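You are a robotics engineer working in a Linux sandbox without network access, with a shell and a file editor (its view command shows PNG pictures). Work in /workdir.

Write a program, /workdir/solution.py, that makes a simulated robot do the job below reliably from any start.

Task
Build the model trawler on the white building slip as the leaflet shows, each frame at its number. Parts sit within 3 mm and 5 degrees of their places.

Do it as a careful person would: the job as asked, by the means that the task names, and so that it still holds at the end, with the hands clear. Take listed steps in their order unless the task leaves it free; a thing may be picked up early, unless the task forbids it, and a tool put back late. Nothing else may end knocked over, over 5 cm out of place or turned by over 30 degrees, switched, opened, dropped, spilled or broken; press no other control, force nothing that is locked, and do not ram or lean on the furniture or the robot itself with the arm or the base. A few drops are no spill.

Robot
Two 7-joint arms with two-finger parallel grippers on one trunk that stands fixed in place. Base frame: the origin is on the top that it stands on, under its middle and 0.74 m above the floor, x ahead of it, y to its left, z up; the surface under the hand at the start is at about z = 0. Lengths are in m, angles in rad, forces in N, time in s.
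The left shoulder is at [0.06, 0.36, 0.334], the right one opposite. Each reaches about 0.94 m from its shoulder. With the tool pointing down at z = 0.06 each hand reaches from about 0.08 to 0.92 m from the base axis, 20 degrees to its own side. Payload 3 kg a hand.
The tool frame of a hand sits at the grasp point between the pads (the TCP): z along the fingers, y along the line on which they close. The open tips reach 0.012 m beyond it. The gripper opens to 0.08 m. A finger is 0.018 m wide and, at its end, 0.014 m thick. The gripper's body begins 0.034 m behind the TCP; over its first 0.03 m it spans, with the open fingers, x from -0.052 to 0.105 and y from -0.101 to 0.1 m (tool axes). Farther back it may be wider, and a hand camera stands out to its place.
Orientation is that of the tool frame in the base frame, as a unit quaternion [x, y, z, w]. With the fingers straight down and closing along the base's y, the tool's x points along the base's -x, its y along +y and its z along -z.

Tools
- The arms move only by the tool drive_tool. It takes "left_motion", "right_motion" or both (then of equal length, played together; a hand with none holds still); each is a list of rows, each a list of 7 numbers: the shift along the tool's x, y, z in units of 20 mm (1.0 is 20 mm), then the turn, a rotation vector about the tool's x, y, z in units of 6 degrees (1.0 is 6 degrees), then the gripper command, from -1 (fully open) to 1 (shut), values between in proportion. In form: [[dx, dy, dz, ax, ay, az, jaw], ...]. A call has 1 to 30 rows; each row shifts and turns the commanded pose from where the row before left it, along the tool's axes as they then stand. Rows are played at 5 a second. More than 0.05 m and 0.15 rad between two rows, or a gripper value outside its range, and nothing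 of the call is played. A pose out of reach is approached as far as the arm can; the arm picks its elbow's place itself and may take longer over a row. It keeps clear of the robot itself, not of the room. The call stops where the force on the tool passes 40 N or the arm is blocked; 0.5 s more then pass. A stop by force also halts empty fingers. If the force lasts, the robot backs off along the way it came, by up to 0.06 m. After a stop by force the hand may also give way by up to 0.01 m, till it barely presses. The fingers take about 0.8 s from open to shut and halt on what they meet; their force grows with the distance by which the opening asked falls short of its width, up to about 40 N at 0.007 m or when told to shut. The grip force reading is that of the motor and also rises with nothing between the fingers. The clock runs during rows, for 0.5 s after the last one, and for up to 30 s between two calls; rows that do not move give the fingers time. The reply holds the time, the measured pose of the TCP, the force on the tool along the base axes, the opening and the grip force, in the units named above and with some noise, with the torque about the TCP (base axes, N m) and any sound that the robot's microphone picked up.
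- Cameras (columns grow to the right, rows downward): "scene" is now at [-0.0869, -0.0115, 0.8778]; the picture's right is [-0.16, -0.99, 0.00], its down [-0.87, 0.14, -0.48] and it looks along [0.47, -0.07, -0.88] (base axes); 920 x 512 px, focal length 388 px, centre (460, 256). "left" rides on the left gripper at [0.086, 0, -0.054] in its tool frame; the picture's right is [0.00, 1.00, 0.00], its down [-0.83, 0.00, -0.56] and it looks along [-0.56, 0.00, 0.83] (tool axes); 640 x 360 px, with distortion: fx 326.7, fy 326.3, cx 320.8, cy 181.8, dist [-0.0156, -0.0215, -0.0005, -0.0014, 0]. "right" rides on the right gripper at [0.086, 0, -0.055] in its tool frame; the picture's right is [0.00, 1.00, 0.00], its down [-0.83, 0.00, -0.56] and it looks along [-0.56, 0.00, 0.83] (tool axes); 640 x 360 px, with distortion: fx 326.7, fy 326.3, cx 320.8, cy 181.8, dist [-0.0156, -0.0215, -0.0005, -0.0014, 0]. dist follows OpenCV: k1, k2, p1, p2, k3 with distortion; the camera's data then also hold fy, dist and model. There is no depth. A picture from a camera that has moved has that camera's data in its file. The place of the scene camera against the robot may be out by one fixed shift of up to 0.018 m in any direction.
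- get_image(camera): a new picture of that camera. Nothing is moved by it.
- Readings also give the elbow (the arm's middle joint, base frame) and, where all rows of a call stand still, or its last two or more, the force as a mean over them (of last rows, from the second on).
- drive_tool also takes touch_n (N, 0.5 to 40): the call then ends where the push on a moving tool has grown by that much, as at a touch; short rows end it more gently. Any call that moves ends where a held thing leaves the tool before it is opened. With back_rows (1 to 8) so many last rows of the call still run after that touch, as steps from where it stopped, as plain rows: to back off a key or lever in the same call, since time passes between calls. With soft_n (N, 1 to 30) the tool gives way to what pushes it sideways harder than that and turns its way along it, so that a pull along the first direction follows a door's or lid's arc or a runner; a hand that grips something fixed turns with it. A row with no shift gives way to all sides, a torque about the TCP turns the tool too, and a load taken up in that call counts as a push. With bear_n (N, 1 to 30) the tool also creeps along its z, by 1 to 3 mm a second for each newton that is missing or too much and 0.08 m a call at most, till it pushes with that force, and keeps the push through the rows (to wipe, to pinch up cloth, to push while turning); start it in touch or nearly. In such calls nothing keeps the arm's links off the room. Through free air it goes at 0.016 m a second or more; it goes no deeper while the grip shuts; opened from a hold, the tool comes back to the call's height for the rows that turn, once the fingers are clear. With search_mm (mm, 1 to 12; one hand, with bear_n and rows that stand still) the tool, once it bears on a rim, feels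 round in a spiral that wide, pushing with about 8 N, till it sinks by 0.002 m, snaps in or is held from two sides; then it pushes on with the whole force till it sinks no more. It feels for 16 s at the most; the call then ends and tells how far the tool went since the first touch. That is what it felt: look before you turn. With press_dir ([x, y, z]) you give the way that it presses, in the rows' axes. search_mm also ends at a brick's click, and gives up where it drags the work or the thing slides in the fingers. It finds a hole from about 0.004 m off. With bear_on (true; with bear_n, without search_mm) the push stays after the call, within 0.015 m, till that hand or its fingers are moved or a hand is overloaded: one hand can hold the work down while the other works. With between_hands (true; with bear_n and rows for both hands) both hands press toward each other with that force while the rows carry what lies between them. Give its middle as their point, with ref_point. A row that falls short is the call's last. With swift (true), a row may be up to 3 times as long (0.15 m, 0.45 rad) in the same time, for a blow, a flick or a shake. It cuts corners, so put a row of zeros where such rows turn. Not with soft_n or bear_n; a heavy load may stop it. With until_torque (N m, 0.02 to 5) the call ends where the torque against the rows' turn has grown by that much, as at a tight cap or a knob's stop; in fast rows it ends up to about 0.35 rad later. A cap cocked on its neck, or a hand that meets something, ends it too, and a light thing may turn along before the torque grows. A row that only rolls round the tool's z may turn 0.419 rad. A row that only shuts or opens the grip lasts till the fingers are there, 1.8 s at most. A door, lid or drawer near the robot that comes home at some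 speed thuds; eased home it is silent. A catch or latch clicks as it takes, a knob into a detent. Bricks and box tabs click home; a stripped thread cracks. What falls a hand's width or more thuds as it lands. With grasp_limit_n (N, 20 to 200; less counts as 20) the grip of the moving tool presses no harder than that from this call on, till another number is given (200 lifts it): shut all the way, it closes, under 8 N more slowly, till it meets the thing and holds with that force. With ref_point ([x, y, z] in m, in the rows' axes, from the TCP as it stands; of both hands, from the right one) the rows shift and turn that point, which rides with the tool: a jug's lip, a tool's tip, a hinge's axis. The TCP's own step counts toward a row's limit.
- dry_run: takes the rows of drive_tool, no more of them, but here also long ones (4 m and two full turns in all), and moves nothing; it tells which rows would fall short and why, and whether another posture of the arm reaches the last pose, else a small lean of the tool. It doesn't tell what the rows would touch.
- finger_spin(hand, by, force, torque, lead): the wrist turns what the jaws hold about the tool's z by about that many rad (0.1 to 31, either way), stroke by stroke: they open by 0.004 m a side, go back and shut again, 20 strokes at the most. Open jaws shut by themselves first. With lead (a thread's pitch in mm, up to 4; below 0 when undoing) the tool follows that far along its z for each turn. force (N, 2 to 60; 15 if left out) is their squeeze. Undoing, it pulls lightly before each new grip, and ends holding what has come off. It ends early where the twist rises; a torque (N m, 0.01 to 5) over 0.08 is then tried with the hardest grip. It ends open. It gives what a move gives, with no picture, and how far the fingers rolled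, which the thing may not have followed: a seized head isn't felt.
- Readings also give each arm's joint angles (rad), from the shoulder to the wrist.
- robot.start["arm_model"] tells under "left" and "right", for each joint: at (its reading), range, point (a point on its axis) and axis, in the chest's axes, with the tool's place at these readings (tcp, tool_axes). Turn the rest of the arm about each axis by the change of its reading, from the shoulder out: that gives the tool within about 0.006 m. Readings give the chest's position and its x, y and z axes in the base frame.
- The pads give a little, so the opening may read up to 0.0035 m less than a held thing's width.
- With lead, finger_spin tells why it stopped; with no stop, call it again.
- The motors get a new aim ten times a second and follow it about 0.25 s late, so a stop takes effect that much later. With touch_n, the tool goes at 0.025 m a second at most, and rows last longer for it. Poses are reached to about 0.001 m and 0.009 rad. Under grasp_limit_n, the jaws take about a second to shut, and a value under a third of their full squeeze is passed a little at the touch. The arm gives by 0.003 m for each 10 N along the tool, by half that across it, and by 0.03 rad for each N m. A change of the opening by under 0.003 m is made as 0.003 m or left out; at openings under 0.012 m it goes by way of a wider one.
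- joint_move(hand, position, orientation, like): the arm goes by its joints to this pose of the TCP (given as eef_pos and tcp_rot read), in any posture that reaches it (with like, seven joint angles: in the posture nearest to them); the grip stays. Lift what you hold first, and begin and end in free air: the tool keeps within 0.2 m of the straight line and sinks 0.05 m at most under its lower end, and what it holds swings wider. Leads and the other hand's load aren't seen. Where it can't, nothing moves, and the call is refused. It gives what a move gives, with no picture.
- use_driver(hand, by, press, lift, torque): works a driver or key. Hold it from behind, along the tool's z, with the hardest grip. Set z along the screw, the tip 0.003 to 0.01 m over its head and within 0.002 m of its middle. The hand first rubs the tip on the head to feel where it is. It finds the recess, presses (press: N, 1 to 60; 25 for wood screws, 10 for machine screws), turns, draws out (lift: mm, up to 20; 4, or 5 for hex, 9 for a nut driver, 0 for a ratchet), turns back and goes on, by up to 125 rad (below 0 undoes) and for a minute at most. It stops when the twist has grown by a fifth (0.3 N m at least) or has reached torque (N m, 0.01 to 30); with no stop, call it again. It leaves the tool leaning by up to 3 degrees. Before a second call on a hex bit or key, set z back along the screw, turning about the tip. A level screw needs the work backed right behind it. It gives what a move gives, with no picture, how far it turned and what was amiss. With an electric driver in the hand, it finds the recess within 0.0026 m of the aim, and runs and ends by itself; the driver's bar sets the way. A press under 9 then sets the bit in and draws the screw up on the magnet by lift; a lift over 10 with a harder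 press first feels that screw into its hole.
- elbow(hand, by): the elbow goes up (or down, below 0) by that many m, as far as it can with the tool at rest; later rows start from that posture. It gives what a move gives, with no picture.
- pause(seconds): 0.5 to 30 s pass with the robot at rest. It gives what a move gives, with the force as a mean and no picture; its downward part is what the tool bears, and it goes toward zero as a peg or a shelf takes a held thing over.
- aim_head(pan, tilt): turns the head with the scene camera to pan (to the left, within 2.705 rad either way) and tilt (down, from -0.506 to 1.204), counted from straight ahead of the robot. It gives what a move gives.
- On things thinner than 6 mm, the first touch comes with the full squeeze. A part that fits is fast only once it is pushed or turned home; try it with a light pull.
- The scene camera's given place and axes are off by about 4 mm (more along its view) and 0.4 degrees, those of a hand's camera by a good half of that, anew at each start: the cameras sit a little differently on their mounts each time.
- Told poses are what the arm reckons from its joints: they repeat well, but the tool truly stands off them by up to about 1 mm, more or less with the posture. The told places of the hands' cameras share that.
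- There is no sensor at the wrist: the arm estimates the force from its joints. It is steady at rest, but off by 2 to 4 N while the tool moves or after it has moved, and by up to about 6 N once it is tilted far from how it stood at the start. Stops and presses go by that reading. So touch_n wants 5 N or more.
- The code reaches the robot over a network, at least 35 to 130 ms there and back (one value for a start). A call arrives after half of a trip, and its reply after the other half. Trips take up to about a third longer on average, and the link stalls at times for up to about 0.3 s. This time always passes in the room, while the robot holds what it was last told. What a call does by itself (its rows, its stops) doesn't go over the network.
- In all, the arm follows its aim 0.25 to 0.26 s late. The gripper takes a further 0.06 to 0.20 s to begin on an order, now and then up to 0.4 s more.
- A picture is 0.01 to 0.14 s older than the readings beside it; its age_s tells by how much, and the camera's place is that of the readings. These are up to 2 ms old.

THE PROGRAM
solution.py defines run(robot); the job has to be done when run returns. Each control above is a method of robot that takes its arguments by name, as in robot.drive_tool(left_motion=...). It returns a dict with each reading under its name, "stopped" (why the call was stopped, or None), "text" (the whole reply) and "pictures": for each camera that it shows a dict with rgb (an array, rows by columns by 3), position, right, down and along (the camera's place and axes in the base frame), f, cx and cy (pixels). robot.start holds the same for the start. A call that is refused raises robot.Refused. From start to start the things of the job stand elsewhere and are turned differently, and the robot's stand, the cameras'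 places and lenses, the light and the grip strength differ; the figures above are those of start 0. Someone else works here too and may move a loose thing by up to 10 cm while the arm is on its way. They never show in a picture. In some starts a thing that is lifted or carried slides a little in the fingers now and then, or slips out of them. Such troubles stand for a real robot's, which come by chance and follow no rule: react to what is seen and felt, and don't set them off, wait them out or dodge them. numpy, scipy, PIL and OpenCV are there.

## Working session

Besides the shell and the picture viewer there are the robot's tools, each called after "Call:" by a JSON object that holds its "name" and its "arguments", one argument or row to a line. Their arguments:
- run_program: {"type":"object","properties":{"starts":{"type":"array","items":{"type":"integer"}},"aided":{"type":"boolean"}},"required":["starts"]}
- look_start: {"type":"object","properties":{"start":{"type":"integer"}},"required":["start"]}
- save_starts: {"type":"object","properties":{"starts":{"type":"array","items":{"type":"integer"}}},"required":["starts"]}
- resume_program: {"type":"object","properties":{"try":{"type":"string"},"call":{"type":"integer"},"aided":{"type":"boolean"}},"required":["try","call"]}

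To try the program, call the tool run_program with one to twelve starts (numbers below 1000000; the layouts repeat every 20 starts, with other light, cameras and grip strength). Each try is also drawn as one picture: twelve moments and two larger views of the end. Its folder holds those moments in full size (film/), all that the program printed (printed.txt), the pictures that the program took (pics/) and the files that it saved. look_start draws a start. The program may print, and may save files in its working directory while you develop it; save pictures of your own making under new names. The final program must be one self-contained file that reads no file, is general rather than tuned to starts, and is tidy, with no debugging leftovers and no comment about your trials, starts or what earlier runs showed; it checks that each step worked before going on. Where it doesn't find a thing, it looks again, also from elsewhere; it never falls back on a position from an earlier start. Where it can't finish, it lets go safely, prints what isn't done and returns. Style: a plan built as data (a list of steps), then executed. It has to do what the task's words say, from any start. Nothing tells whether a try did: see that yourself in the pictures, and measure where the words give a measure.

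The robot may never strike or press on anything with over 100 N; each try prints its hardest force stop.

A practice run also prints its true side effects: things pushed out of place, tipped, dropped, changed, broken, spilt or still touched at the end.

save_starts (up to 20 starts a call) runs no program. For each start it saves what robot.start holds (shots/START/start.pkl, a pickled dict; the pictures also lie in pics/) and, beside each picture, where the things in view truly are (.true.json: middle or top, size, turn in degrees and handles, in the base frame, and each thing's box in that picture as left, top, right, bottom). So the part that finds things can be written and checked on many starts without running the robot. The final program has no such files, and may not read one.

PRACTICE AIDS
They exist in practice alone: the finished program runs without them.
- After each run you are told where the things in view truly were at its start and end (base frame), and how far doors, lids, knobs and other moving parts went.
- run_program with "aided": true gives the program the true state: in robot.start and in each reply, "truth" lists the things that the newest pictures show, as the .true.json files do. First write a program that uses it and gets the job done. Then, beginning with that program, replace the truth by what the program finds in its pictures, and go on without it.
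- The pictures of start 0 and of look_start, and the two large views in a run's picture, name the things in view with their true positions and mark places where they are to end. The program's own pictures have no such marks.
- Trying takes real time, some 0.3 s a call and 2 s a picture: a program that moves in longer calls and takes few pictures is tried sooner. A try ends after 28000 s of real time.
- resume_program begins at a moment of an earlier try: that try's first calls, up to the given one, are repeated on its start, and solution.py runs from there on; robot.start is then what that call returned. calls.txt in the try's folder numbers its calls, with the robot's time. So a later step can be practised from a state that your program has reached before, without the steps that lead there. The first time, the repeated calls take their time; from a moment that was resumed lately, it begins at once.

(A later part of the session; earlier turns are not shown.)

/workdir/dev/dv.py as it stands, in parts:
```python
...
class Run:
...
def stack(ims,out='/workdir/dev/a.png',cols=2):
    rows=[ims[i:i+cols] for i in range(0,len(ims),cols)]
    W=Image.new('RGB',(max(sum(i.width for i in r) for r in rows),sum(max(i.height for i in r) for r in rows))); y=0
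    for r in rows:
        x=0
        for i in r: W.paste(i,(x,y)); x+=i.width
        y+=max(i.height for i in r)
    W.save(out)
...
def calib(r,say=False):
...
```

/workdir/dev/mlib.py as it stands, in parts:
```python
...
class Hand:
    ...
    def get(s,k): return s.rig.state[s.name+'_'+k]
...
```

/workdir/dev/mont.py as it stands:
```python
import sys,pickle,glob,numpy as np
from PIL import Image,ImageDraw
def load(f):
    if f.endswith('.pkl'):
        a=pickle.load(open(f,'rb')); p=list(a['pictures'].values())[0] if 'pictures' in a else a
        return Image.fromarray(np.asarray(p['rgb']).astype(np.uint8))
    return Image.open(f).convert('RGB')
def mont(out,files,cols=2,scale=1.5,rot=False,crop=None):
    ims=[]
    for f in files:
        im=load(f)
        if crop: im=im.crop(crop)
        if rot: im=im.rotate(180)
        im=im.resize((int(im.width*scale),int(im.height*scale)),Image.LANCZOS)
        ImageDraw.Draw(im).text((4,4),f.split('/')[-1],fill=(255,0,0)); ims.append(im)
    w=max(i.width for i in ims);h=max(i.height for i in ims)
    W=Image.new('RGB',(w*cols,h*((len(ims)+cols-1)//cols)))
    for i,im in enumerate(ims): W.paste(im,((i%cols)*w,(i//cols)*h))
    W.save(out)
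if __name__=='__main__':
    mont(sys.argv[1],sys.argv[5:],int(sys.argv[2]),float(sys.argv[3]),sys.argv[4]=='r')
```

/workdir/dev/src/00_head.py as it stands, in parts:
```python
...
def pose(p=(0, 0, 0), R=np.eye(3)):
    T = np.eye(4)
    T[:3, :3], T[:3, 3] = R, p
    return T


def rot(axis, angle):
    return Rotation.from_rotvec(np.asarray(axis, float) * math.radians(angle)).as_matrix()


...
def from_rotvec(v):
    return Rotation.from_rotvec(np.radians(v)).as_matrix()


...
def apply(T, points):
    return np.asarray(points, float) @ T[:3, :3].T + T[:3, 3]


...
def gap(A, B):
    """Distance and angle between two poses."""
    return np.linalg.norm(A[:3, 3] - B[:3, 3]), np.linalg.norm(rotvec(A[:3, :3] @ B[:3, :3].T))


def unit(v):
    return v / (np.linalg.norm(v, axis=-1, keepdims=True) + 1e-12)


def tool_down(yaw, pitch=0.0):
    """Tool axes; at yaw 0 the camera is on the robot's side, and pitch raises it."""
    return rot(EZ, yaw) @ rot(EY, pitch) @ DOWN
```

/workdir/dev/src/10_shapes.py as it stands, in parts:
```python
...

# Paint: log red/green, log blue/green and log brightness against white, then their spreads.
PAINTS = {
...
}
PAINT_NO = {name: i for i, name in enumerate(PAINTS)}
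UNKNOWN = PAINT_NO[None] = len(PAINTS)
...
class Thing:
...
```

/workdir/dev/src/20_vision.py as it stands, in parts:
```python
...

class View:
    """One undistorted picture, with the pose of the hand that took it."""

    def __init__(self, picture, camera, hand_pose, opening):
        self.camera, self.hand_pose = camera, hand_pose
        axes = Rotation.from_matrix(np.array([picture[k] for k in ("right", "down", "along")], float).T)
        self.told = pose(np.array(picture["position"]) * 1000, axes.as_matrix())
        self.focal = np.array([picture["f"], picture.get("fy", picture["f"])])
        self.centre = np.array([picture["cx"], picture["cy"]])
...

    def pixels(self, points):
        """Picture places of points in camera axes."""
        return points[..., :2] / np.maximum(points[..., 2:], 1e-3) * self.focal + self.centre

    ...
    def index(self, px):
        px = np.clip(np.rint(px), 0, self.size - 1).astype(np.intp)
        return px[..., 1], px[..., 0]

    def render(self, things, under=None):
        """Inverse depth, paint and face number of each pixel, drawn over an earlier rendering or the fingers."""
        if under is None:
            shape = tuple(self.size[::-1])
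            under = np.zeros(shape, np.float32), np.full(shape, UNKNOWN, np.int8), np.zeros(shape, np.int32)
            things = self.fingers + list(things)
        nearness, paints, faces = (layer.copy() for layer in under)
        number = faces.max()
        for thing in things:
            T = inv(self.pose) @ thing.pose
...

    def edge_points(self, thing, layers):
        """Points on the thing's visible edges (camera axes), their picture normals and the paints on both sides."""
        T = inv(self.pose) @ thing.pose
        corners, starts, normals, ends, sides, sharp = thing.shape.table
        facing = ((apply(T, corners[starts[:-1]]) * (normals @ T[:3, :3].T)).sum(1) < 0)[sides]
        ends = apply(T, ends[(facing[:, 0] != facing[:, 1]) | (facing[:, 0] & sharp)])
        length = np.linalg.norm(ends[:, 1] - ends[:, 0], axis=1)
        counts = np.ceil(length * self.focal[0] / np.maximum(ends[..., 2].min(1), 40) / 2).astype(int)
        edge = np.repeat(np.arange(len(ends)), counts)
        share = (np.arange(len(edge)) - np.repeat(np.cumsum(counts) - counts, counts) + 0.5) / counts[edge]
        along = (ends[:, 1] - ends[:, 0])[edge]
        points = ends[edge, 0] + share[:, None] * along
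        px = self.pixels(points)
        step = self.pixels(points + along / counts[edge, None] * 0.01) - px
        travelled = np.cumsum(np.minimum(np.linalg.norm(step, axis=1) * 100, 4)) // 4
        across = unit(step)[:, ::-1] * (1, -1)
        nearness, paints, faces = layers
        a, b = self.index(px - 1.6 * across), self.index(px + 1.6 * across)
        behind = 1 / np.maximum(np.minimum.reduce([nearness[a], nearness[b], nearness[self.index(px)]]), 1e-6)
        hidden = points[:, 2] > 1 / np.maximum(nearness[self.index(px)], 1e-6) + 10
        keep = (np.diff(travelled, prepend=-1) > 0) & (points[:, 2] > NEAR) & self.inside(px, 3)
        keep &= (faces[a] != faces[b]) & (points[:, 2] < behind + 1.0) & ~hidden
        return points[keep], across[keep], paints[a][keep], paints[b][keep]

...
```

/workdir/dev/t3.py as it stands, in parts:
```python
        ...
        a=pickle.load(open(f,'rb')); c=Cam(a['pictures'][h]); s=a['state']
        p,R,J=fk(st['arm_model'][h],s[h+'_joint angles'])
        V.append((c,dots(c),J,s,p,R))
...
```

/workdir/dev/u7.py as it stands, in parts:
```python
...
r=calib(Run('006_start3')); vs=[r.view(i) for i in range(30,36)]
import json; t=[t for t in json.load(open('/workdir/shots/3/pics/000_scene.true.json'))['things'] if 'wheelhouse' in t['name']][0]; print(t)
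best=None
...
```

View /workdir/dev/a.png

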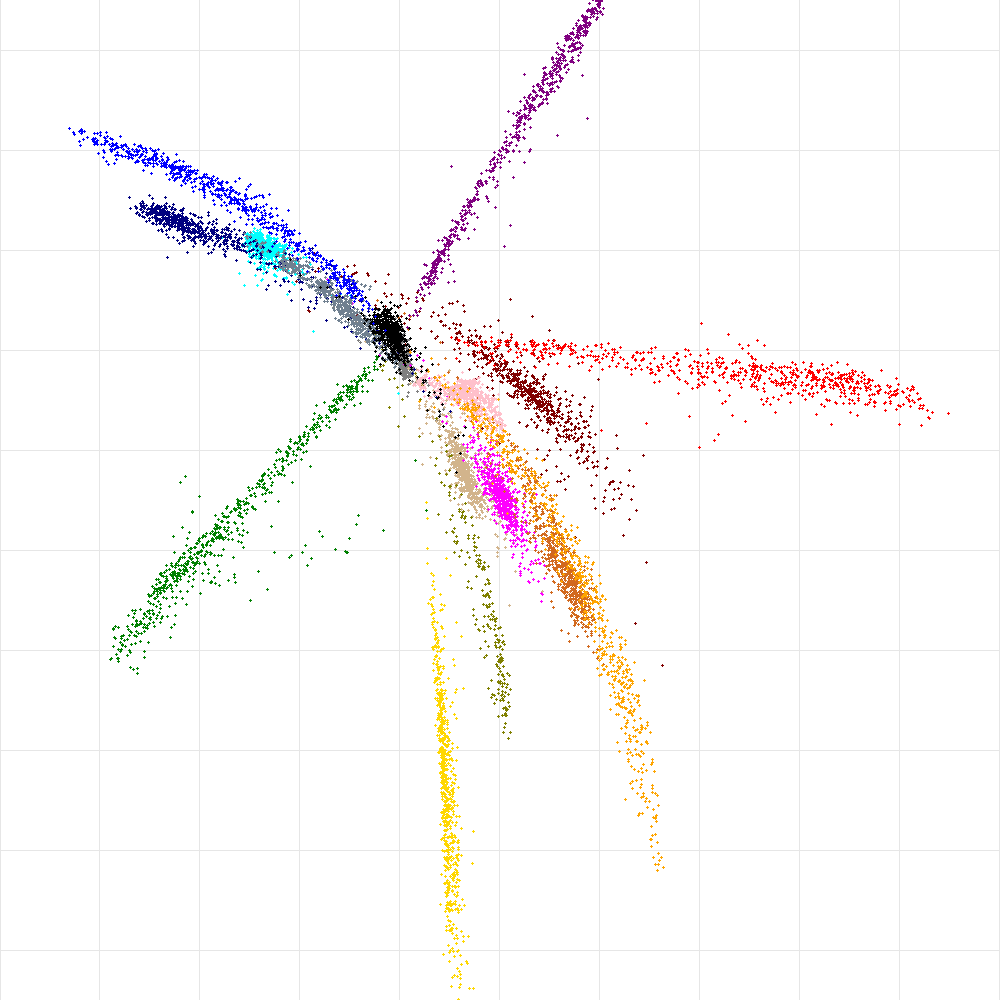

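```bash
cd /workdir/dev; python3 - <<'EOF'
import pickle,numpy as np
s=pickle.load(open('/workdir/shots/0/start.pkl','rb')); print([k for k in s]); print(s['arm_model']['right'])
s=open('src/10_shapes.py').read()
a=s.index('# Paint:'); b=s.index('PAINT_NO = ')
s=s[:a]+'''# A paint's tints (log red/green, log blue/green) run from pale to full, with a scatter around that line.
# Its log brightness against white lies between the last two numbers.
PAINTS = {
    "mat": ((-0.22, 0.18), (-0.30, 0.22), 0.025, -1.5, -0.5),
    "white": ((0.01, -0.04), (-0.01, 0.03), 0.025, -0.8, 0.1),
    "wood": ((0.09, -0.15), (0.16, -0.33), 0.025, -1.6, -0.1),
    "deck": ((0.17, -0.22), (0.24, -0.38), 0.025, -1.5, -0.3),
    "brown": ((0.17, -0.01), (0.42, -0.24), 0.035, -2.2, -0.5),
    "spar": ((0.27, -0.31), (0.38, -0.54), 0.030, -1.5, -0.8),
    "navy": ((-0.30, 0.21), (-0.52, 0.29), 0.025, -1.7, -0.7),
    "brass": ((0.14, -0.40), (0.22, -0.78), 0.030, -1.3, -0.2),
    "glass": ((-0.03, 0.02), (-0.20, 0.16), 0.025, -1.6, -1.0),
    "door": ((0.08, -0.06), (0.20, -0.14), 0.025, -1.8, -1.1),
    "black": ((0.00, 0.00), (-0.04, 0.06), 0.025, -2.2, -0.9),
    "red": ((0.30, 0.00), (1.05, -0.11), 0.035, -1.3, -0.3),
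    "orange": ((0.26, -0.20), (0.50, -0.85), 0.045, -1.0, -0.1),
    "yellow": ((0.06, -0.42), (0.12, -1.30), 0.025, -1.3, -0.1),
    "green": ((-0.15, -0.14), (-0.57, -0.60), 0.040, -1.3, -0.3),
    "blue": ((-0.27, 0.28), (-0.64, 0.45), 0.025, -1.1, -0.2),
    "purple": ((0.09, 0.20), (0.40, 0.70), 0.035, -1.1, -0.2),
}
'''+s[b:]
open('src/10_shapes.py','w').write(s)
EOF
cat > src/40_arm.py <<'EOF'
# -------------------------------------------------------------- kinematics

def turns(axes, angles):
    return Rotation.from_rotvec(axes * angles[:, None]).as_matrix()


class Arm:
    """The joint model of one arm. Joint angles are in rad; its methods work on many postures at once."""

    EASY = np.array([0, 0.3, 0, 2.1, 0, 0.75, 0])

    def __init__(self, model, chest):
        self.zero = np.array(model["at"])
        self.low, self.high = np.array(model["range"]).T + [[0.05], [-0.05]]
        self.low[3] = 0.75  # keeps the elbow from stretching out
        self.axes = unit(np.array(model["axis"]) @ chest[:3, :3].T)
        self.points = apply(chest, np.array(model["point"]) * 1000)
        tool_axes = Rotation.from_matrix(np.array(model["tool_axes"]).T).as_matrix()
        self.tool = chest @ pose(np.array(model["tcp"]) * 1000, tool_axes)
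        self.shoulder = self.points[1]

    def forward(self, q):
        """Tool poses, joint axes and joint places."""
        R, t = np.tile(np.eye(3), (len(q), 1, 1)), np.zeros((len(q), 3))
        axes, points = [], []
        for i in range(7):
            axes.append(R @ self.axes[i])
            points.append(R @ self.points[i] + t)
            turn = turns(axes[i], q[:, i] - self.zero[i])
            R, t = turn @ R, np.einsum("nij,nj->ni", turn, t - points[i]) + points[i]
        return poses(t, R) @ self.tool, np.stack(axes, 1), np.stack(points, 1)

    def _seed(self, goals):
        q = np.tile(self.EASY, (len(goals), 1))
        wrist = goals[:, :3, 3] - 210 * goals[:, :3, 2] - self.shoulder
        q[:, 0] = np.arctan2(wrist[:, 1], wrist[:, 0]) * self.axes[0, 2]
        tool, axes, _ = self.forward(q)
        turn = Rotation.from_matrix(goals[:, :3, :3] @ tool[:, :3, :3].transpose(0, 2, 1)).as_quat()
        twist = 2 * np.arctan2((turn[:, :3] * axes[:, 6]).sum(1), turn[:, 3])
        middle = (self.low[6] + self.high[6]) / 2
        q[:, 6] = (twist - middle + math.pi) % (2 * math.pi) - math.pi + middle
        return q

    def solve(self, goals, seeds=None):
        """Postures for tool poses and their strain, which is infinite where a pose is not reached."""
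        goals = np.reshape(goals, (-1, 4, 4))
        q = self._seed(goals) if seeds is None else np.reshape(seeds, (-1, 7)).copy()
        ease = np.array([0, 0, 20, 0, 4, 0, 0])
        for _ in range(25):
            tool, axes, points = self.forward(q)
            turn = Rotation.from_matrix(goals[:, :3, :3] @ tool[:, :3, :3].transpose(0, 2, 1)).as_rotvec()
            error = np.c_[goals[:, :3, 3] - tool[:, :3, 3], 300 * turn]
            J = np.concatenate([np.cross(axes, tool[:, None, :3, 3] - points), 300 * axes], 2)
            excess = q - np.clip(q, self.low, self.high)
            stiffness = 30 + ease + 1e6 * (excess != 0)
            step = np.linalg.solve(J @ J.transpose(0, 2, 1) + stiffness[:, None] * np.eye(7),
                                   J @ error[..., None] - (ease * q + 1e6 * excess)[..., None])[..., 0]
            q += step / np.maximum(1, np.abs(step).max(1, keepdims=True) / 0.35)
        tight = np.maximum(0, 1 - np.minimum(q - self.low, self.high - q) / 0.2)
        strain = q[:, 2] ** 2 + 0.2 * q[:, 4] ** 2 + (tight ** 2).sum(1)
        reached = (np.linalg.norm(error, axis=1) < 1.5) & (np.abs(excess).max(1) < 0.01)
        return q, np.where(reached, strain, np.inf)


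EOF
python3 - <<'EOF'
s=open('/workdir/dev/src/00_head.py').read()
s=s.replace('''def rot(axis''','''def poses(p, R):
    T = np.tile(np.eye(4), (len(p), 1, 1))
    T[:, :3, :3], T[:, :3, 3] = R, p
    return T


def rot(axis''',1)
open('/workdir/dev/src/00_head.py','w').write(s)
EOF
cat > e8.py <<'EOF'
def run(robot):
    np.set_printoptions(precision=2,suppress=True,linewidth=200)
    st=robot.start; A={h:Arm(st['arm_model'][h],pose(np.array(st['chest position'])*1000)) for h in('left','right')}
    def cur(h): return pose(np.array(st[h+'_eef_pos'])*1000,Rotation.from_quat(st[h+'_tcp_rot']).as_matrix())
    for h,p,yaw,pitch in [('right',(330,-350,640),90,0),('left',(400,130,300),0,25),('left',(357,0,170),-90,0),('left',(357,0,170),-180,0),('left',(297,-380,130),-90,-20),('left',(357,100,170),0,-20),('left',(358,100,170),0,-20),('left',(358,100.5,170),0,-20),('left',(330,350,640),-90,0),('right',(357,100,200),180,0),('right',(297,380,130),90,-20),('right',(400,-300,150),90,45),('right',(330,-350,640),90,0)]:
        G=pose(p,tool_down(yaw,pitch)); q,c=A[h].solve(G); t=st['time_s']; q0=np.array(st[h+'_joint angles'])
        try: st=robot.joint_move(hand=h,position=(G[:3,3]/1000).tolist(),orientation=Rotation.from_matrix(G[:3,:3]).as_quat().tolist(),like=q[0].tolist())
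        except robot.Refused as e: print('REFUSED',h,p,e); continue
        print(h,p,c,'dq',round(np.abs(q[0]-q0).max(),2),'dt',round(st['time_s']-t,1),'q',q[0],'qerr',np.abs(st[h+'_joint angles']-q[0]).max().round(3),cur(h)[:3,3]-p,round(gap(cur(h),G)[1],2),st['stopped'])
    print(st['text'][:300]); print([k for k in st])
EOF
cat src/00_head.py src/40_arm.py e8.py > ../solution.py
```

```text
['stopped', 'text', 'time_s', 'left_eef_pos', 'left_tcp_rot', 'left_contact_force', 'left_wrist_torque', 'left_width', 'left_grip_force', 'left_joint angles', 'left_elbow', 'right_eef_pos', 'right_tcp_rot', 'right_contact_force', 'right_wrist_torque', 'right_width', 'right_grip_force', 'right_joint angles', 'right_elbow', 'chest position', 'chest axes', 'head pan, tilt', 'pictures', 'arm_model']
{'at': [0.00401, -0.52447, 0.00314, 2.58431, -0.00297, 1.08298, 0.00768], 'range': [[-2.86234, 2.86234], [-1.72788, 1.72788], [-2.86234, 2.86234], [0.10472, 3.03687], [-2.86234, 2.86234], [-0.57596, 3.12414], [-3.64774, 2.07694]], 'point': [[0.06, -0.36, 0.0], [0.06, -0.36, 0.0], [-0.0982, -0.3606, 0.2736], [-0.0268, -0.3601, 0.3149], [0.3509, -0.3577, 0.2073], [0.3509, -0.3577, 0.2073], [0.4388, -0.3575, 0.1002]], 'axis': [[0.0, 0.0, 1.0], [-0.0039, 1.0, 0.0], [-0.5007, -0.002, 0.8656], [-0.0066, 1.0, -0.0016], [0.8827, 0.0051, -0.4699], [-0.008, 1.0, -0.0041], [-0.0013, -0.0041, -1.0]], 'slides': [False, False, False, False, False, False, False], 'tcp': [0.4387, -0.3579, 0.0002], 'tool_axes': [[-1.0, -0.0003, 0.0013], [-0.0003, 1.0, -0.0041], [-0.0013, -0.0041, -1.0]]}
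```

Call:
{"name": "run_program", "arguments": {
  "starts": [5],
  "aided": true
}}

```text
start 5: the program ran to its end; ended at 33 s after 13 calls; force stops 0; side effects: none; picture: runs/010_start5/film.png
truly, at the start (base frame, m): plywood keel middle [0.269, 0.082, 0.044], turned -90.0 degrees; hull frame middle [0.357, 0.36, 0.042], turned 0.0 degrees; hull frame middle [0.297, -0.18, 0.038], turned 0.0 degrees; hull frame middle [0.477, 0.36, 0.036], turned 0.0 degrees; hull frame middle [0.417, -0.18, 0.036], turned 0.0 degrees; hull frame middle [0.297, 0.36, 0.036], turned 0.0 degrees; hull frame middle [0.357, -0.18, 0.036], turned 0.0 degrees; hull frame middle [0.417, 0.36, 0.037], turned 0.0 degrees; brown stringer middle [0.217, 0.225, 0.02], turned -90.0 degrees; brown stringer middle [0.217, -0.045, 0.02], turned -90.0 degrees; aft deck middle [0.475, 0.19, 0.031], turned -90.0 degrees; fore deck middle [0.475, -0.009, 0.02], turned -90.0 degrees; trawler wheelhouse middle [0.371, -0.287, 0.029], turned 54.0 degrees; trawler mast middle [0.487, -0.225, 0.055], turned -90.0 degrees; leaflet middle [0.644, 0.02, 0.133], turned -90.0 degrees; building slip middle [0.357, 0.1, 0.023], turned -90.0 degrees
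truly, at the end (base frame, m): plywood keel middle [0.269, 0.082, 0.044], turned -90.0 degrees; hull frame middle [0.357, 0.36, 0.042], turned 0.0 degrees; hull frame middle [0.297, -0.18, 0.038], turned 0.0 degrees; hull frame middle [0.477, 0.36, 0.036], turned 0.0 degrees; hull frame middle [0.417, -0.18, 0.036], turned 0.0 degrees; hull frame middle [0.297, 0.36, 0.036], turned 0.0 degrees; hull frame middle [0.357, -0.18, 0.036], turned 0.0 degrees; hull frame middle [0.417, 0.36, 0.037], turned 0.0 degrees; brown stringer middle [0.217, 0.225, 0.02], turned -90.0 degrees; brown stringer middle [0.217, -0.045, 0.02], turned -90.0 degrees; aft deck middle [0.475, 0.19, 0.031], turned -90.0 degrees; fore deck middle [0.475, -0.009, 0.02], turned -90.0 degrees; trawler wheelhouse middle [0.371, -0.287, 0.029], turned 54.0 degrees; trawler mast middle [0.487, -0.225, 0.055], turned -90.0 degrees
right (330, -350, 640) [0.] dq 1.74 dt 2.0 q [ 0.04 -0.71 -0.    1.9   0.    1.95 -1.53] qerr 0.965 [ 206.5   53.7 -169.4] 49.78 stopped (right hand): the arm was blocked (hand on something outside); the commanded pose is now the measured one
left (400, 130, 300) [0.01] dq 0.51 dt 1.5 q [ 0.51 -0.14 -0.    2.28  0.21  1.39  0.42] qerr 0.04 [ 0.  -0.6  0.3] 0.43 None
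left (357, 0, 170) [0.] dq 1.11 dt 2.3 q [ 0.88  0.04 -0.    2.51 -0.    0.6  -0.69] qerr 0.223 [-0.3 -0.2 -0.7] 0.34 None
left (357, 0, 170) [0.] dq 1.58 dt 2.9 q [ 0.88  0.04 -0.    2.51 -0.    0.6  -2.26] qerr 0.276 [-0.2 -0.3 -0.7] 0.26 None
left (297, -380, 130) [0.01] dq 1.78 dt 3.2 q [ 1.22  0.81  0.04  1.49  0.16  0.52 -0.46] qerr 0.03 [-0.3  0.  -0.2] 0.32 None
left (357, 100, 170) [0.2] dq 1.85 dt 3.3 q [ 0.62 -0.19  0.06  2.84 -0.78  0.3   1.41] qerr 0.035 [-0.1  0.4  0.3] 0.26 None
left (358, 100, 170) [0.2] dq 0.04 dt 0.8 q [ 0.62 -0.19  0.06  2.84 -0.78  0.3   1.41] qerr 0.032 [ 0.   0.6 -0.1] 0.27 None
left (358, 100.5, 170) [0.2] dq 0.03 dt 0.9 q [ 0.62 -0.19  0.06  2.84 -0.78  0.29  1.41] qerr 0.033 [0.  0.1 0. ] 0.27 None
left (330, 350, 640) [0.] dq 2.93 dt 4.7 q [ 0.04 -0.71  0.    1.9  -0.    1.95 -1.53] qerr 0.017 [-0.2  0.1 -0.1] 0.23 None
right (357, 100, 200) [0.] dq 1.58 dt 2.9 q [ 1.    0.18  0.    2.21  0.    0.75 -2.14] qerr 0.006 [-0.2  0.2 -0.3] 0.16 None
right (297, 380, 130) [0.01] dq 1.68 dt 3.1 q [ 1.22  0.81  0.04  1.49  0.16  0.52 -0.46] qerr 0.016 [-0.5 -0.2 -0.7] 0.18 None
right (400, -300, 150) [0.13] dq 1.17 dt 2.8 q [ 0.47 -0.01  0.    2.66 -0.8   1.08 -0.5 ] qerr 0.064 [-0.5 -0.3 -0.4] 0.21 None
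right (330, -350, 640) [0.] dq 1.03 dt 2.2 q [ 0.04 -0.71 -0.    1.9   0.    1.95 -1.53] qerr 0.017 [-0.3  0.1 -0.1] 0.11 None
time_s: 32.6
left_eef_pos: [0.3299, 0.3497, 0.6398]
left_tcp_rot: [0.706, 0.708, 0.001, 0.0]
left_contact_force: [0.7, 0.3, -0.1]
left_wrist_torque: [-0.04, 0.03, -0.05]
left_width: 0.0799
left_grip_force: 0.0
left_joint angles: [0.054, -0.712, -0.009, 1.902, -0.007, 1.95, -1.522]
left_elbow: [-0.08
['stopped', 'text', 'time_s', 'left_eef_pos', 'left_tcp_rot', 'left_contact_force', 'left_wrist_torque', 'left_width', 'left_grip_force', 'left_joint angles', 'left_elbow', 'right_eef_pos', 'right_tcp_rot', 'right_contact_force', 'right_wrist_torque', 'right_width', 'right_grip_force', 'right_joint angles', 'right_elbow', 'chest position', 'chest axes', 'hardest press of base, trunk or arm so far', 'stops so far', 'truth', 'pictures']
```

```bash
cd /workdir; python3 - <<'EOF'
import pickle,numpy as np
for i in range(20):
    s=pickle.load(open(f'shots/{i}/start.pkl','rb')); print(i,s['left_eef_pos'],s['right_eef_pos'],s['right_tcp_rot'],s['right_elbow'],s['head pan, tilt'])
EOF
head -3 runs/010_start5/calls.txt; ls runs/010_start5/film; head -c 600 runs/009_start5/printed.txt
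```

```text
0 [0.565, 0.1649, 0.2917] [0.4388, -0.3579, 0.3342] [0.0, 1.0, -0.002, -0.001] [-0.027, -0.3599, 0.649] [-0.157, 1.075]
1 2.0 s joint_move
2 3.5 s joint_move
3 5.8 s joint_move
00_0s.png
01_0s.png
02_6s.png
03_6s.png
04_12s.png
05_12s.png
06_22s.png
07_22s.png
08_28s.png
09_28s.png
10_33s.png
11_33s.png
#1 t=3.8 right travel z=619.6 err [-0.8 -0.3 -0.4] rot [-0.08 -0.41 -0.08] F [1.1, -0.7, -0.6] M [0.01, 0.01, -0.03] w 79.9 g 0.1 stop None
#2 t=8.2 left travel z=279.1 err [-0.1 -0.7  0.3] rot [-0.12 -0.   -0.  ] F [0.8, 1.1, 0.2] M [-0.15, 0.15, 0.01] w 79.9 g 0.1 stop None
#4 t=12.3 left travel z=279.3 err [ 0.1  0.2 -0.8] rot [ 0.34 -0.18 -0.07] F [0.9, 1.6, -1.7] M [-0.16, 0.23, 0.02] w 79.9 g 0.1 stop None
#6 t=14.6 left travel z=140.9 err [-0.6 -0.6  0.6] rot [-0.11  0.21  0.01] F [0.8, 1.3, 1.6] M [-0.18, 0.18, 0.02] w 79.9 g 0.1 stop None
#8 t=19.1 left travel z=183.2 err [0.2 0.  0. Traceback (most recent call last):
  File "<stdin>", line 3, in <module>
KeyError: 'head pan, tilt'
```

View /workdir/runs/010_start5/film.png

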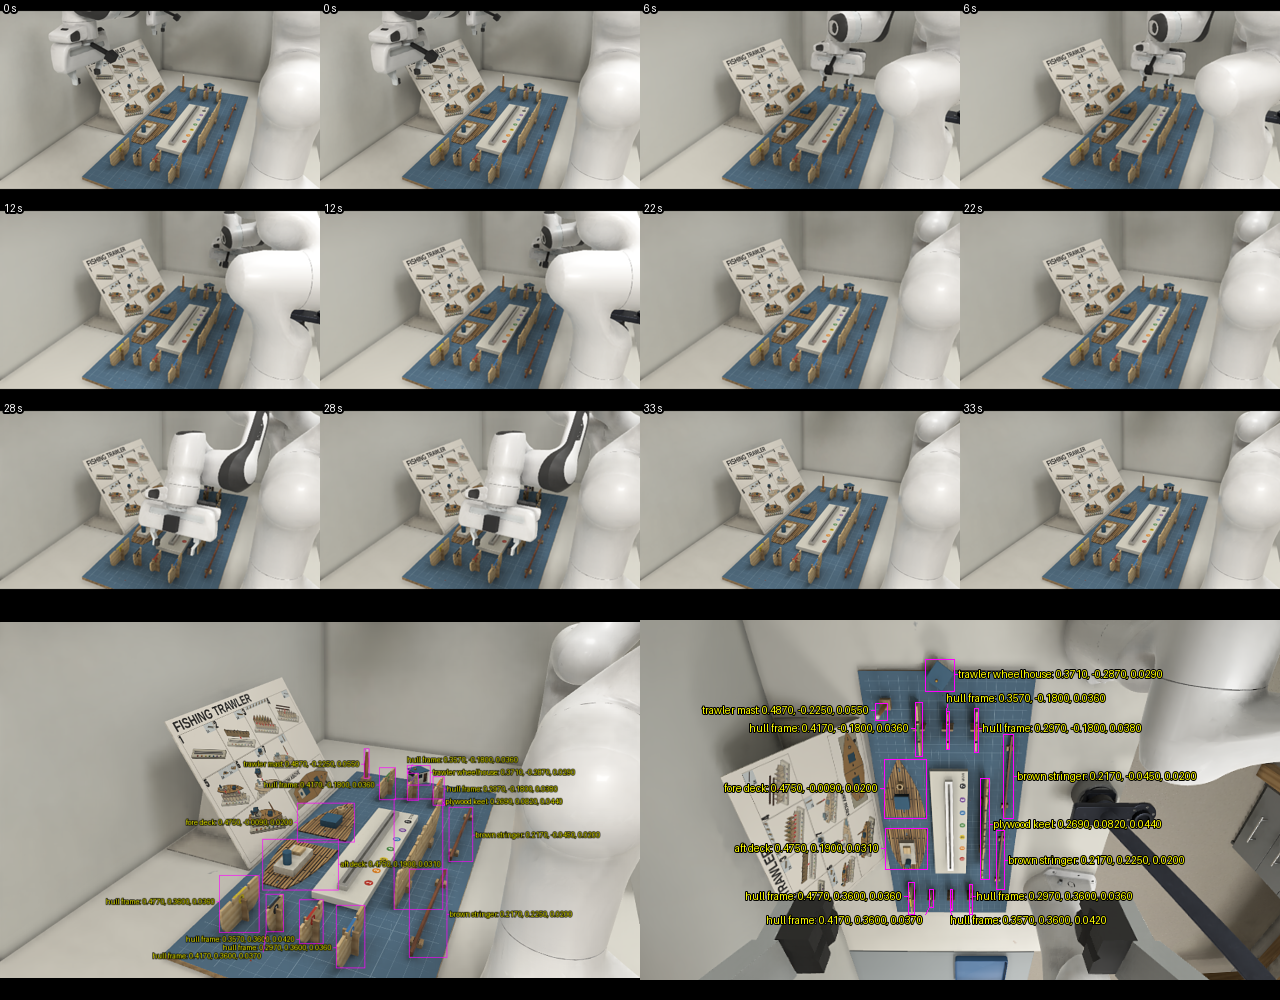

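```bash
cd /workdir; python3 - <<'EOF'
import pickle,numpy as np
for i in range(20):
    s=pickle.load(open(f'shots/{i}/start.pkl','rb')); print(i,s['left_eef_pos'],s['right_eef_pos'],s['left_tcp_rot'],s['right_tcp_rot'],s['right_elbow'])
EOF
cd dev; python3 mont.py a.png 2 1 r ../runs/006_start3/01[89]*.pkl; python3 - <<'EOF'
import pickle,glob
for f in glob.glob('/workdir/runs/006_start3/01[89]*.pkl'):
    p=pickle.load(open(f,'rb'))['pictures']['left']; print(f,{k:p[k] for k in('position','right','down','along')})
EOF
```

```text
0 [0.565, 0.1649, 0.2917] [0.4388, -0.3579, 0.3342] [0.0, 1.0, 0.0, 0.0] [0.0, 1.0, -0.002, -0.001] [-0.027, -0.3599, 0.649]
1 [0.5555, 0.0689, 0.343] [0.5383, -0.3626, 0.2621] [0.0, 1.0, 0.0, 0.0] [0.0, 1.0, 0.0, 0.0] [0.106, -0.3601, 0.657]
2 [0.5049, 0.2651, 0.3247] [0.5631, -0.2436, 0.2894] [0.0, 1.0, 0.0, 0.001] [0.0, 1.0, 0.0, 0.0] [0.1259, -0.3431, 0.6528]
3 [0.4652, 0.2216, 0.3244] [0.6126, -0.2151, 0.2991] [0.0, 1.0, 0.0, 0.0] [0.0, 1.0, 0.0, 0.0] [0.1709, -0.333, 0.6399]
4 [0.5794, 0.1987, 0.2689] [0.5892, -0.2809, 0.2509] [0.0, 1.0, 0.0, 0.001] [0.0, 1.0, 0.0, 0.0] [0.1611, -0.3461, 0.644]
5 [0.5914, 0.3301, 0.2604] [0.628, -0.2456, 0.2983] [0.0, 1.0, 0.0, 0.0] [0.001, 1.0, 0.0, -0.001] [0.18, -0.3391, 0.637]
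6 [0.5231, 0.2611, 0.2601] [0.625, -0.2818, 0.2985] [0.0, 1.0, 0.0, -0.002] [-0.001, 1.0, 0.0, 0.0] [0.173, -0.3462, 0.64]
7 [0.5986, 0.248, 0.2665] [0.5952, -0.1905, 0.3433] [0.0, 1.0, 0.0, 0.001] [0.0, 1.0, 0.0, -0.001] [0.1489, -0.3329, 0.6469]
8 [0.5815, 0.0725, 0.3334] [0.4601, -0.3723, 0.2775] [-0.001, 1.0, 0.0, 0.001] [-0.001, 1.0, 0.0, 0.0] [0.02, -0.356, 0.6581]
9 [0.4873, 0.1991, 0.2811] [0.625, -0.2681, 0.2954] [0.0, 1.0, 0.0, 0.0] [0.0, 1.0, 0.0, 0.0] [0.1751, -0.344, 0.639]
10 [0.5583, 0.2021, 0.3214] [0.5874, -0.2568, 0.3046] [0.001, 1.0, 0.0, 0.0] [0.0, 1.0, 0.0, 0.0] [0.1399, -0.3439, 0.6499]
11 [0.4864, 0.2135, 0.3336] [0.5719, -0.1952, 0.3314] [0.0, 1.0, 0.001, -0.001] [0.001, 1.0, 0.001, 0.001] [0.1302, -0.337, 0.6522]
12 [0.6004, 0.1468, 0.2726] [0.5263, -0.3642, 0.346] [0.0, 1.0, 0.0, 0.0] [-0.001, 1.0, 0.0, 0.0] [0.0609, -0.36, 0.6609]
13 [0.5562, -0.0632, 0.3402] [0.4695, -0.5113, 0.3605] [0.0, 1.0, 0.0, 0.0] [0.0, 1.0, 0.0, 0.0] [0.028, -0.349, 0.659]
14 [0.6555, 0.1991, 0.3449] [0.453, -0.2598, 0.2518] [0.001, 1.0, 0.0, 0.0] [0.001, 1.0, 0.0, 0.0] [0.037, -0.3489, 0.6599]
15 [0.6478, -0.0356, 0.289] [0.4624, -0.4631, 0.329] [-0.001, 1.0, 0.0, 0.0] [-0.001, 1.0, 0.0, 0.0] [0.0151, -0.3478, 0.6571]
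16 [0.6443, 0.2476, 0.353] [0.522, -0.295, 0.2753] [0.001, 1.0, 0.001, 0.0] [0.0, 1.0, 0.0, 0.0] [0.0872, -0.3522, 0.6588]
17 [0.5356, 0.1849, 0.3575] [0.5703, -0.2246, 0.2514] [0.0, 1.0, 0.0, -0.001] [0.0, 1.0, 0.0, 0.0] [0.152, -0.3369, 0.6461]
18 [0.5382, 0.1327, 0.3226] [0.5788, -0.3295, 0.2557] [-0.001, 1.0, -0.001, 0.001] [-0.001, 1.0, 0.0, 0.0] [0.1462, -0.3549, 0.649]
19 [0.5314, -0.0757, 0.3609] [0.439, -0.4774, 0.337] [-0.001, 1.0, 0.0, 0.0] [-0.001, 1.0, 0.0, 0.0] [-0.0052, -0.34, 0.6531]
/workdir/runs/006_start3/018_left_room.pkl {'position': array([0.4002, 0.3521, 0.3049]), 'right': array([ 1.    , -0.0016,  0.0036]), 'down': array([-0.0039, -0.4417,  0.8972]), 'along': array([ 2.000e-04, -8.972e-01, -4.417e-01])}
/workdir/runs/006_start3/019_left_room.pkl {'position': array([0.3077, 0.285 , 0.2833]), 'right': array([0.3402, 0.9399, 0.0299]), 'down': array([ 0.2172, -0.1096,  0.97  ]), 'along': array([ 0.9149, -0.3234, -0.2415])}
```

View /workdir/dev/a.png

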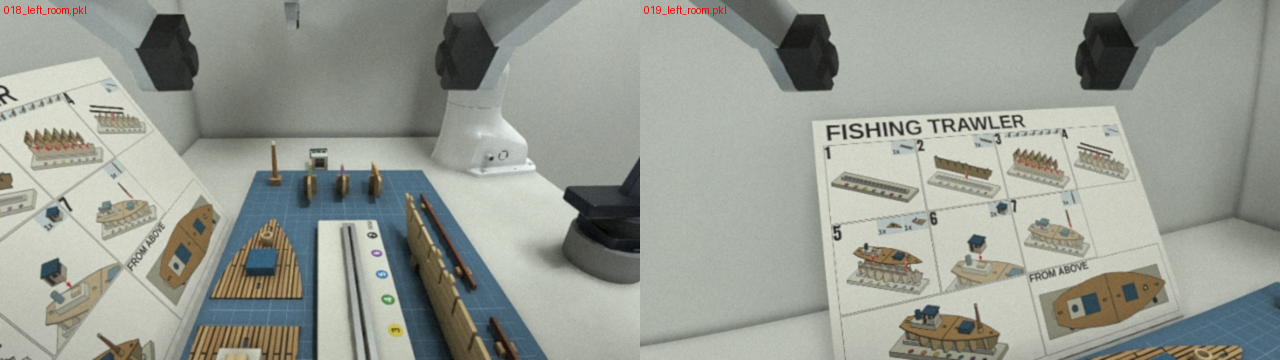

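```bash
cd /workdir/dev; python3 - <<'EOF'
s=open('src/20_vision.py').read()
a=s.index('class View:'); b=s.index('    def pixels(self')
view_head=s[a:b]
c=s.index('    def edge_points(self')
lens_body=s[b:c]
lens_body=lens_body.replace('''drawn over an earlier rendering or the fingers."""''','''drawn over an earlier rendering if one is given."""''')
lens='''class Lens:
    """A pinhole camera that can draw things."""

    def __init__(self, place, focal, centre, size):
        self.told, self.fingers = place, []
        self.focal, self.centre, self.size = np.array(focal), np.array(centre), np.array(size)

    @property
    def pose(self):
        return self.told

'''+lens_body+'\n'
view='''class View(Lens):
    """One undistorted picture from a hand camera."""

    def __init__(self, picture, camera, hand_pose, opening):
        axes = Rotation.from_matrix(np.array([picture[k] for k in ("right", "down", "along")], float).T)
        rgb = np.asarray(picture["rgb"], np.float32)
        super().__init__(pose(np.array(picture["position"]) * 1000, axes.as_matrix()),
                         (picture["f"], picture.get("fy", picture["f"])), (picture["cx"], picture["cy"]),
                         rgb.shape[1::-1])
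        self.camera, self.hand_pose = camera, hand_pose
        K = np.array([[self.focal[0], 0, self.centre[0]], [0, self.focal[1], self.centre[1]], [0, 0, 1]])
        maps = cv2.initUndistortRectifyMap(K, np.array(picture.get("dist", [0] * 5), float), None, K,
                                           tuple(self.size), cv2.CV_32FC1)
        self.rgb = np.clip(cv2.remap(rgb, *maps, cv2.INTER_CUBIC, borderMode=cv2.BORDER_REPLICATE), 0, 255)
        self.fingers = [Thing(FINGER, hand_pose @ pose(R=rot(EZ, turn)) @ pose((0, opening / 2, 0)))
                        for turn in (0, 180)]
        tint = self._tint()[::3, ::3].reshape(-1, 3)
        grey = tint[np.abs(tint[:, :2]).max(1) < 0.22]
        if len(grey) > 100:
            camera.casts.append(np.median(grey[grey[:, 2] >= np.median(grey[:, 2]), :2], axis=0))

    def _tint(self):
        logs = np.log(cv2.GaussianBlur(self.rgb, (0, 0), 0.7) + 4)
        return np.dstack([logs[..., 0] - logs[..., 1], logs[..., 2] - logs[..., 1], logs.mean(2)])

    @property
    def pose(self):
        return self.told @ self.camera.offset

    @cached_property
    def tint(self):
        """Tints without the colour cast; brightness against white, judged by the lightest pixels or the mat."""
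        tint = self._tint() - np.float32([*self.camera.cast, 0])
        mat = tint[..., 2][np.abs(tint[..., :2] - np.mean(PAINTS["mat"][:2], 0)).max(2) < 0.05]
        tint[..., 2] -= max(np.percentile(tint[..., 2], 97), np.percentile(mat, 75) + 0.6 if len(mat) > 5000 else 0)
        return tint

    @cached_property
    def misfit(self):
        """For each paint, how much worse than the best paint it fits each pixel; last, an unknown paint."""
        a, b, light = self.tint.transpose(2, 0, 1).copy()
        costs = []
        for (a0, b0), (a1, b1), radius, dark, bright in PAINTS.values():
            da, db = a1 - a0, b1 - b0
            share = np.clip(((a - a0) * da + (b - b0) * db) / (da * da + db * db), 0, 1)
            off = ((a - a0 - share * da) ** 2 + (b - b0 - share * db) ** 2) / radius ** 2
            costs.append(3 * np.log1p((off + ((light - np.clip(light, dark, bright)) / 0.15) ** 2) / 4))
        costs = np.array(costs)
        costs -= costs.min(0)
        return np.concatenate([costs, np.full_like(costs[:1], 1.0)]).astype(np.float16)

'''
s=s[:a]+lens+view+s[c:]
open('src/20_vision.py','w').write(s)
EOF
cat > u12.py <<'EOF'
from dv import *
import json
r=calib(Run('006_start3')); t=[t for t in json.load(open('/workdir/shots/3/pics/000_scene.true.json'))['things'] if t['name']=='leaflet'][0]; print(t)
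print([(t['centre'][:2],t['yaw']) for i in range(20) for t in json.load(open(f'/workdir/shots/{i}/pics/000_scene.true.json'))['things'] if t['name']=='leaflet' and t['centre'][2]<0.3])
ims=[]
for i in (17,19):
    v=r.view(i); T=pose((*np.array(t['centre'][:2])*1000,0),rot(EZ,t['yaw']+90))@pose((-96.5,0,0),rot(EY,27))
    a,b=np.meshgrid(np.arange(230,-230,-0.5),np.arange(310,-20,-0.5))
    px=v.pixels(apply(inv(v.pose)@T,np.stack([0*a,a,b],-1))).astype(np.float32)
    I=Image.fromarray(cv2.remap(v.rgb,px[...,0],px[...,1],cv2.INTER_CUBIC).clip(0,255).astype(np.uint8)); d=ImageDraw.Draw(I)
    for y in range(-200,201,50): d.line([((230-y)*2,0),((230-y)*2,700)],fill=(255,0,255)); d.text(((230-y)*2+2,2),str(y),fill='red')
    for z in range(0,301,50): d.line([(0,(310-z)*2),(920,(310-z)*2)],fill=(255,0,255)); d.text((2,(310-z)*2+2),str(z),fill='red')
    ims.append(I)
    for y,z in((-100,45),(-150,45),(100,50),(-190,20),(0,100)): print(y,z,v.tint[v.index(v.pixels(apply(inv(v.pose)@T,(0,y,z))))])
stack(ims)
EOF
python3 u12.py
```

```text
{'name': 'leaflet', 'centre': [0.644, 0.105, 0.133], 'size': [0.42, 0.193, 0.265], 'yaw': -90.0, 'tilt': 0, 'foot_top_z': [0.0, 0.265], 'box': [134, 94, 422, 347]}
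[([0.644, -0.002], -89.0), ([0.642, -0.01], -90.0), ([0.642, 0.09], -90.0), ([0.644, 0.105], -90.0), ([0.642, 0.09], -90.0), ([0.644, 0.02], -90.0), ([0.642, 0.09], -90.0), ([0.642, 0.09], -90.0), ([0.642, -0.01], -90.0), ([0.646, 0.073], -90.0), ([0.642, 0.09], -90.0), ([0.649, 0.097], -90.0), ([0.642, -0.01], -90.0), ([0.644, -0.069], -89.0), ([0.645, 0.048], -91.0), ([0.642, -0.06], -90.0), ([0.642, 0.04], -90.0), ([0.642, 0.09], -90.0), ([0.642, -0.01], -90.0), ([0.645, -0.146], -89.0)]
-100 45 [ 0.17 -0.24 -0.72]
-150 45 [ 0.08 -0.1  -0.85]
100 50 [ 0.14 -0.22 -0.69]
-190 20 [ 0.03 -0.03 -0.26]
0 100 [ 0.01 -0.   -0.41]
-100 45 [ 0.23 -0.35 -0.74]
-150 45 [ 0.24 -0.36 -0.77]
100 50 [ 0.13 -0.22 -0.7 ]
-190 20 [ 0.01  0.01 -0.14]
0 100 [ 0.01 -0.01 -0.21]
```

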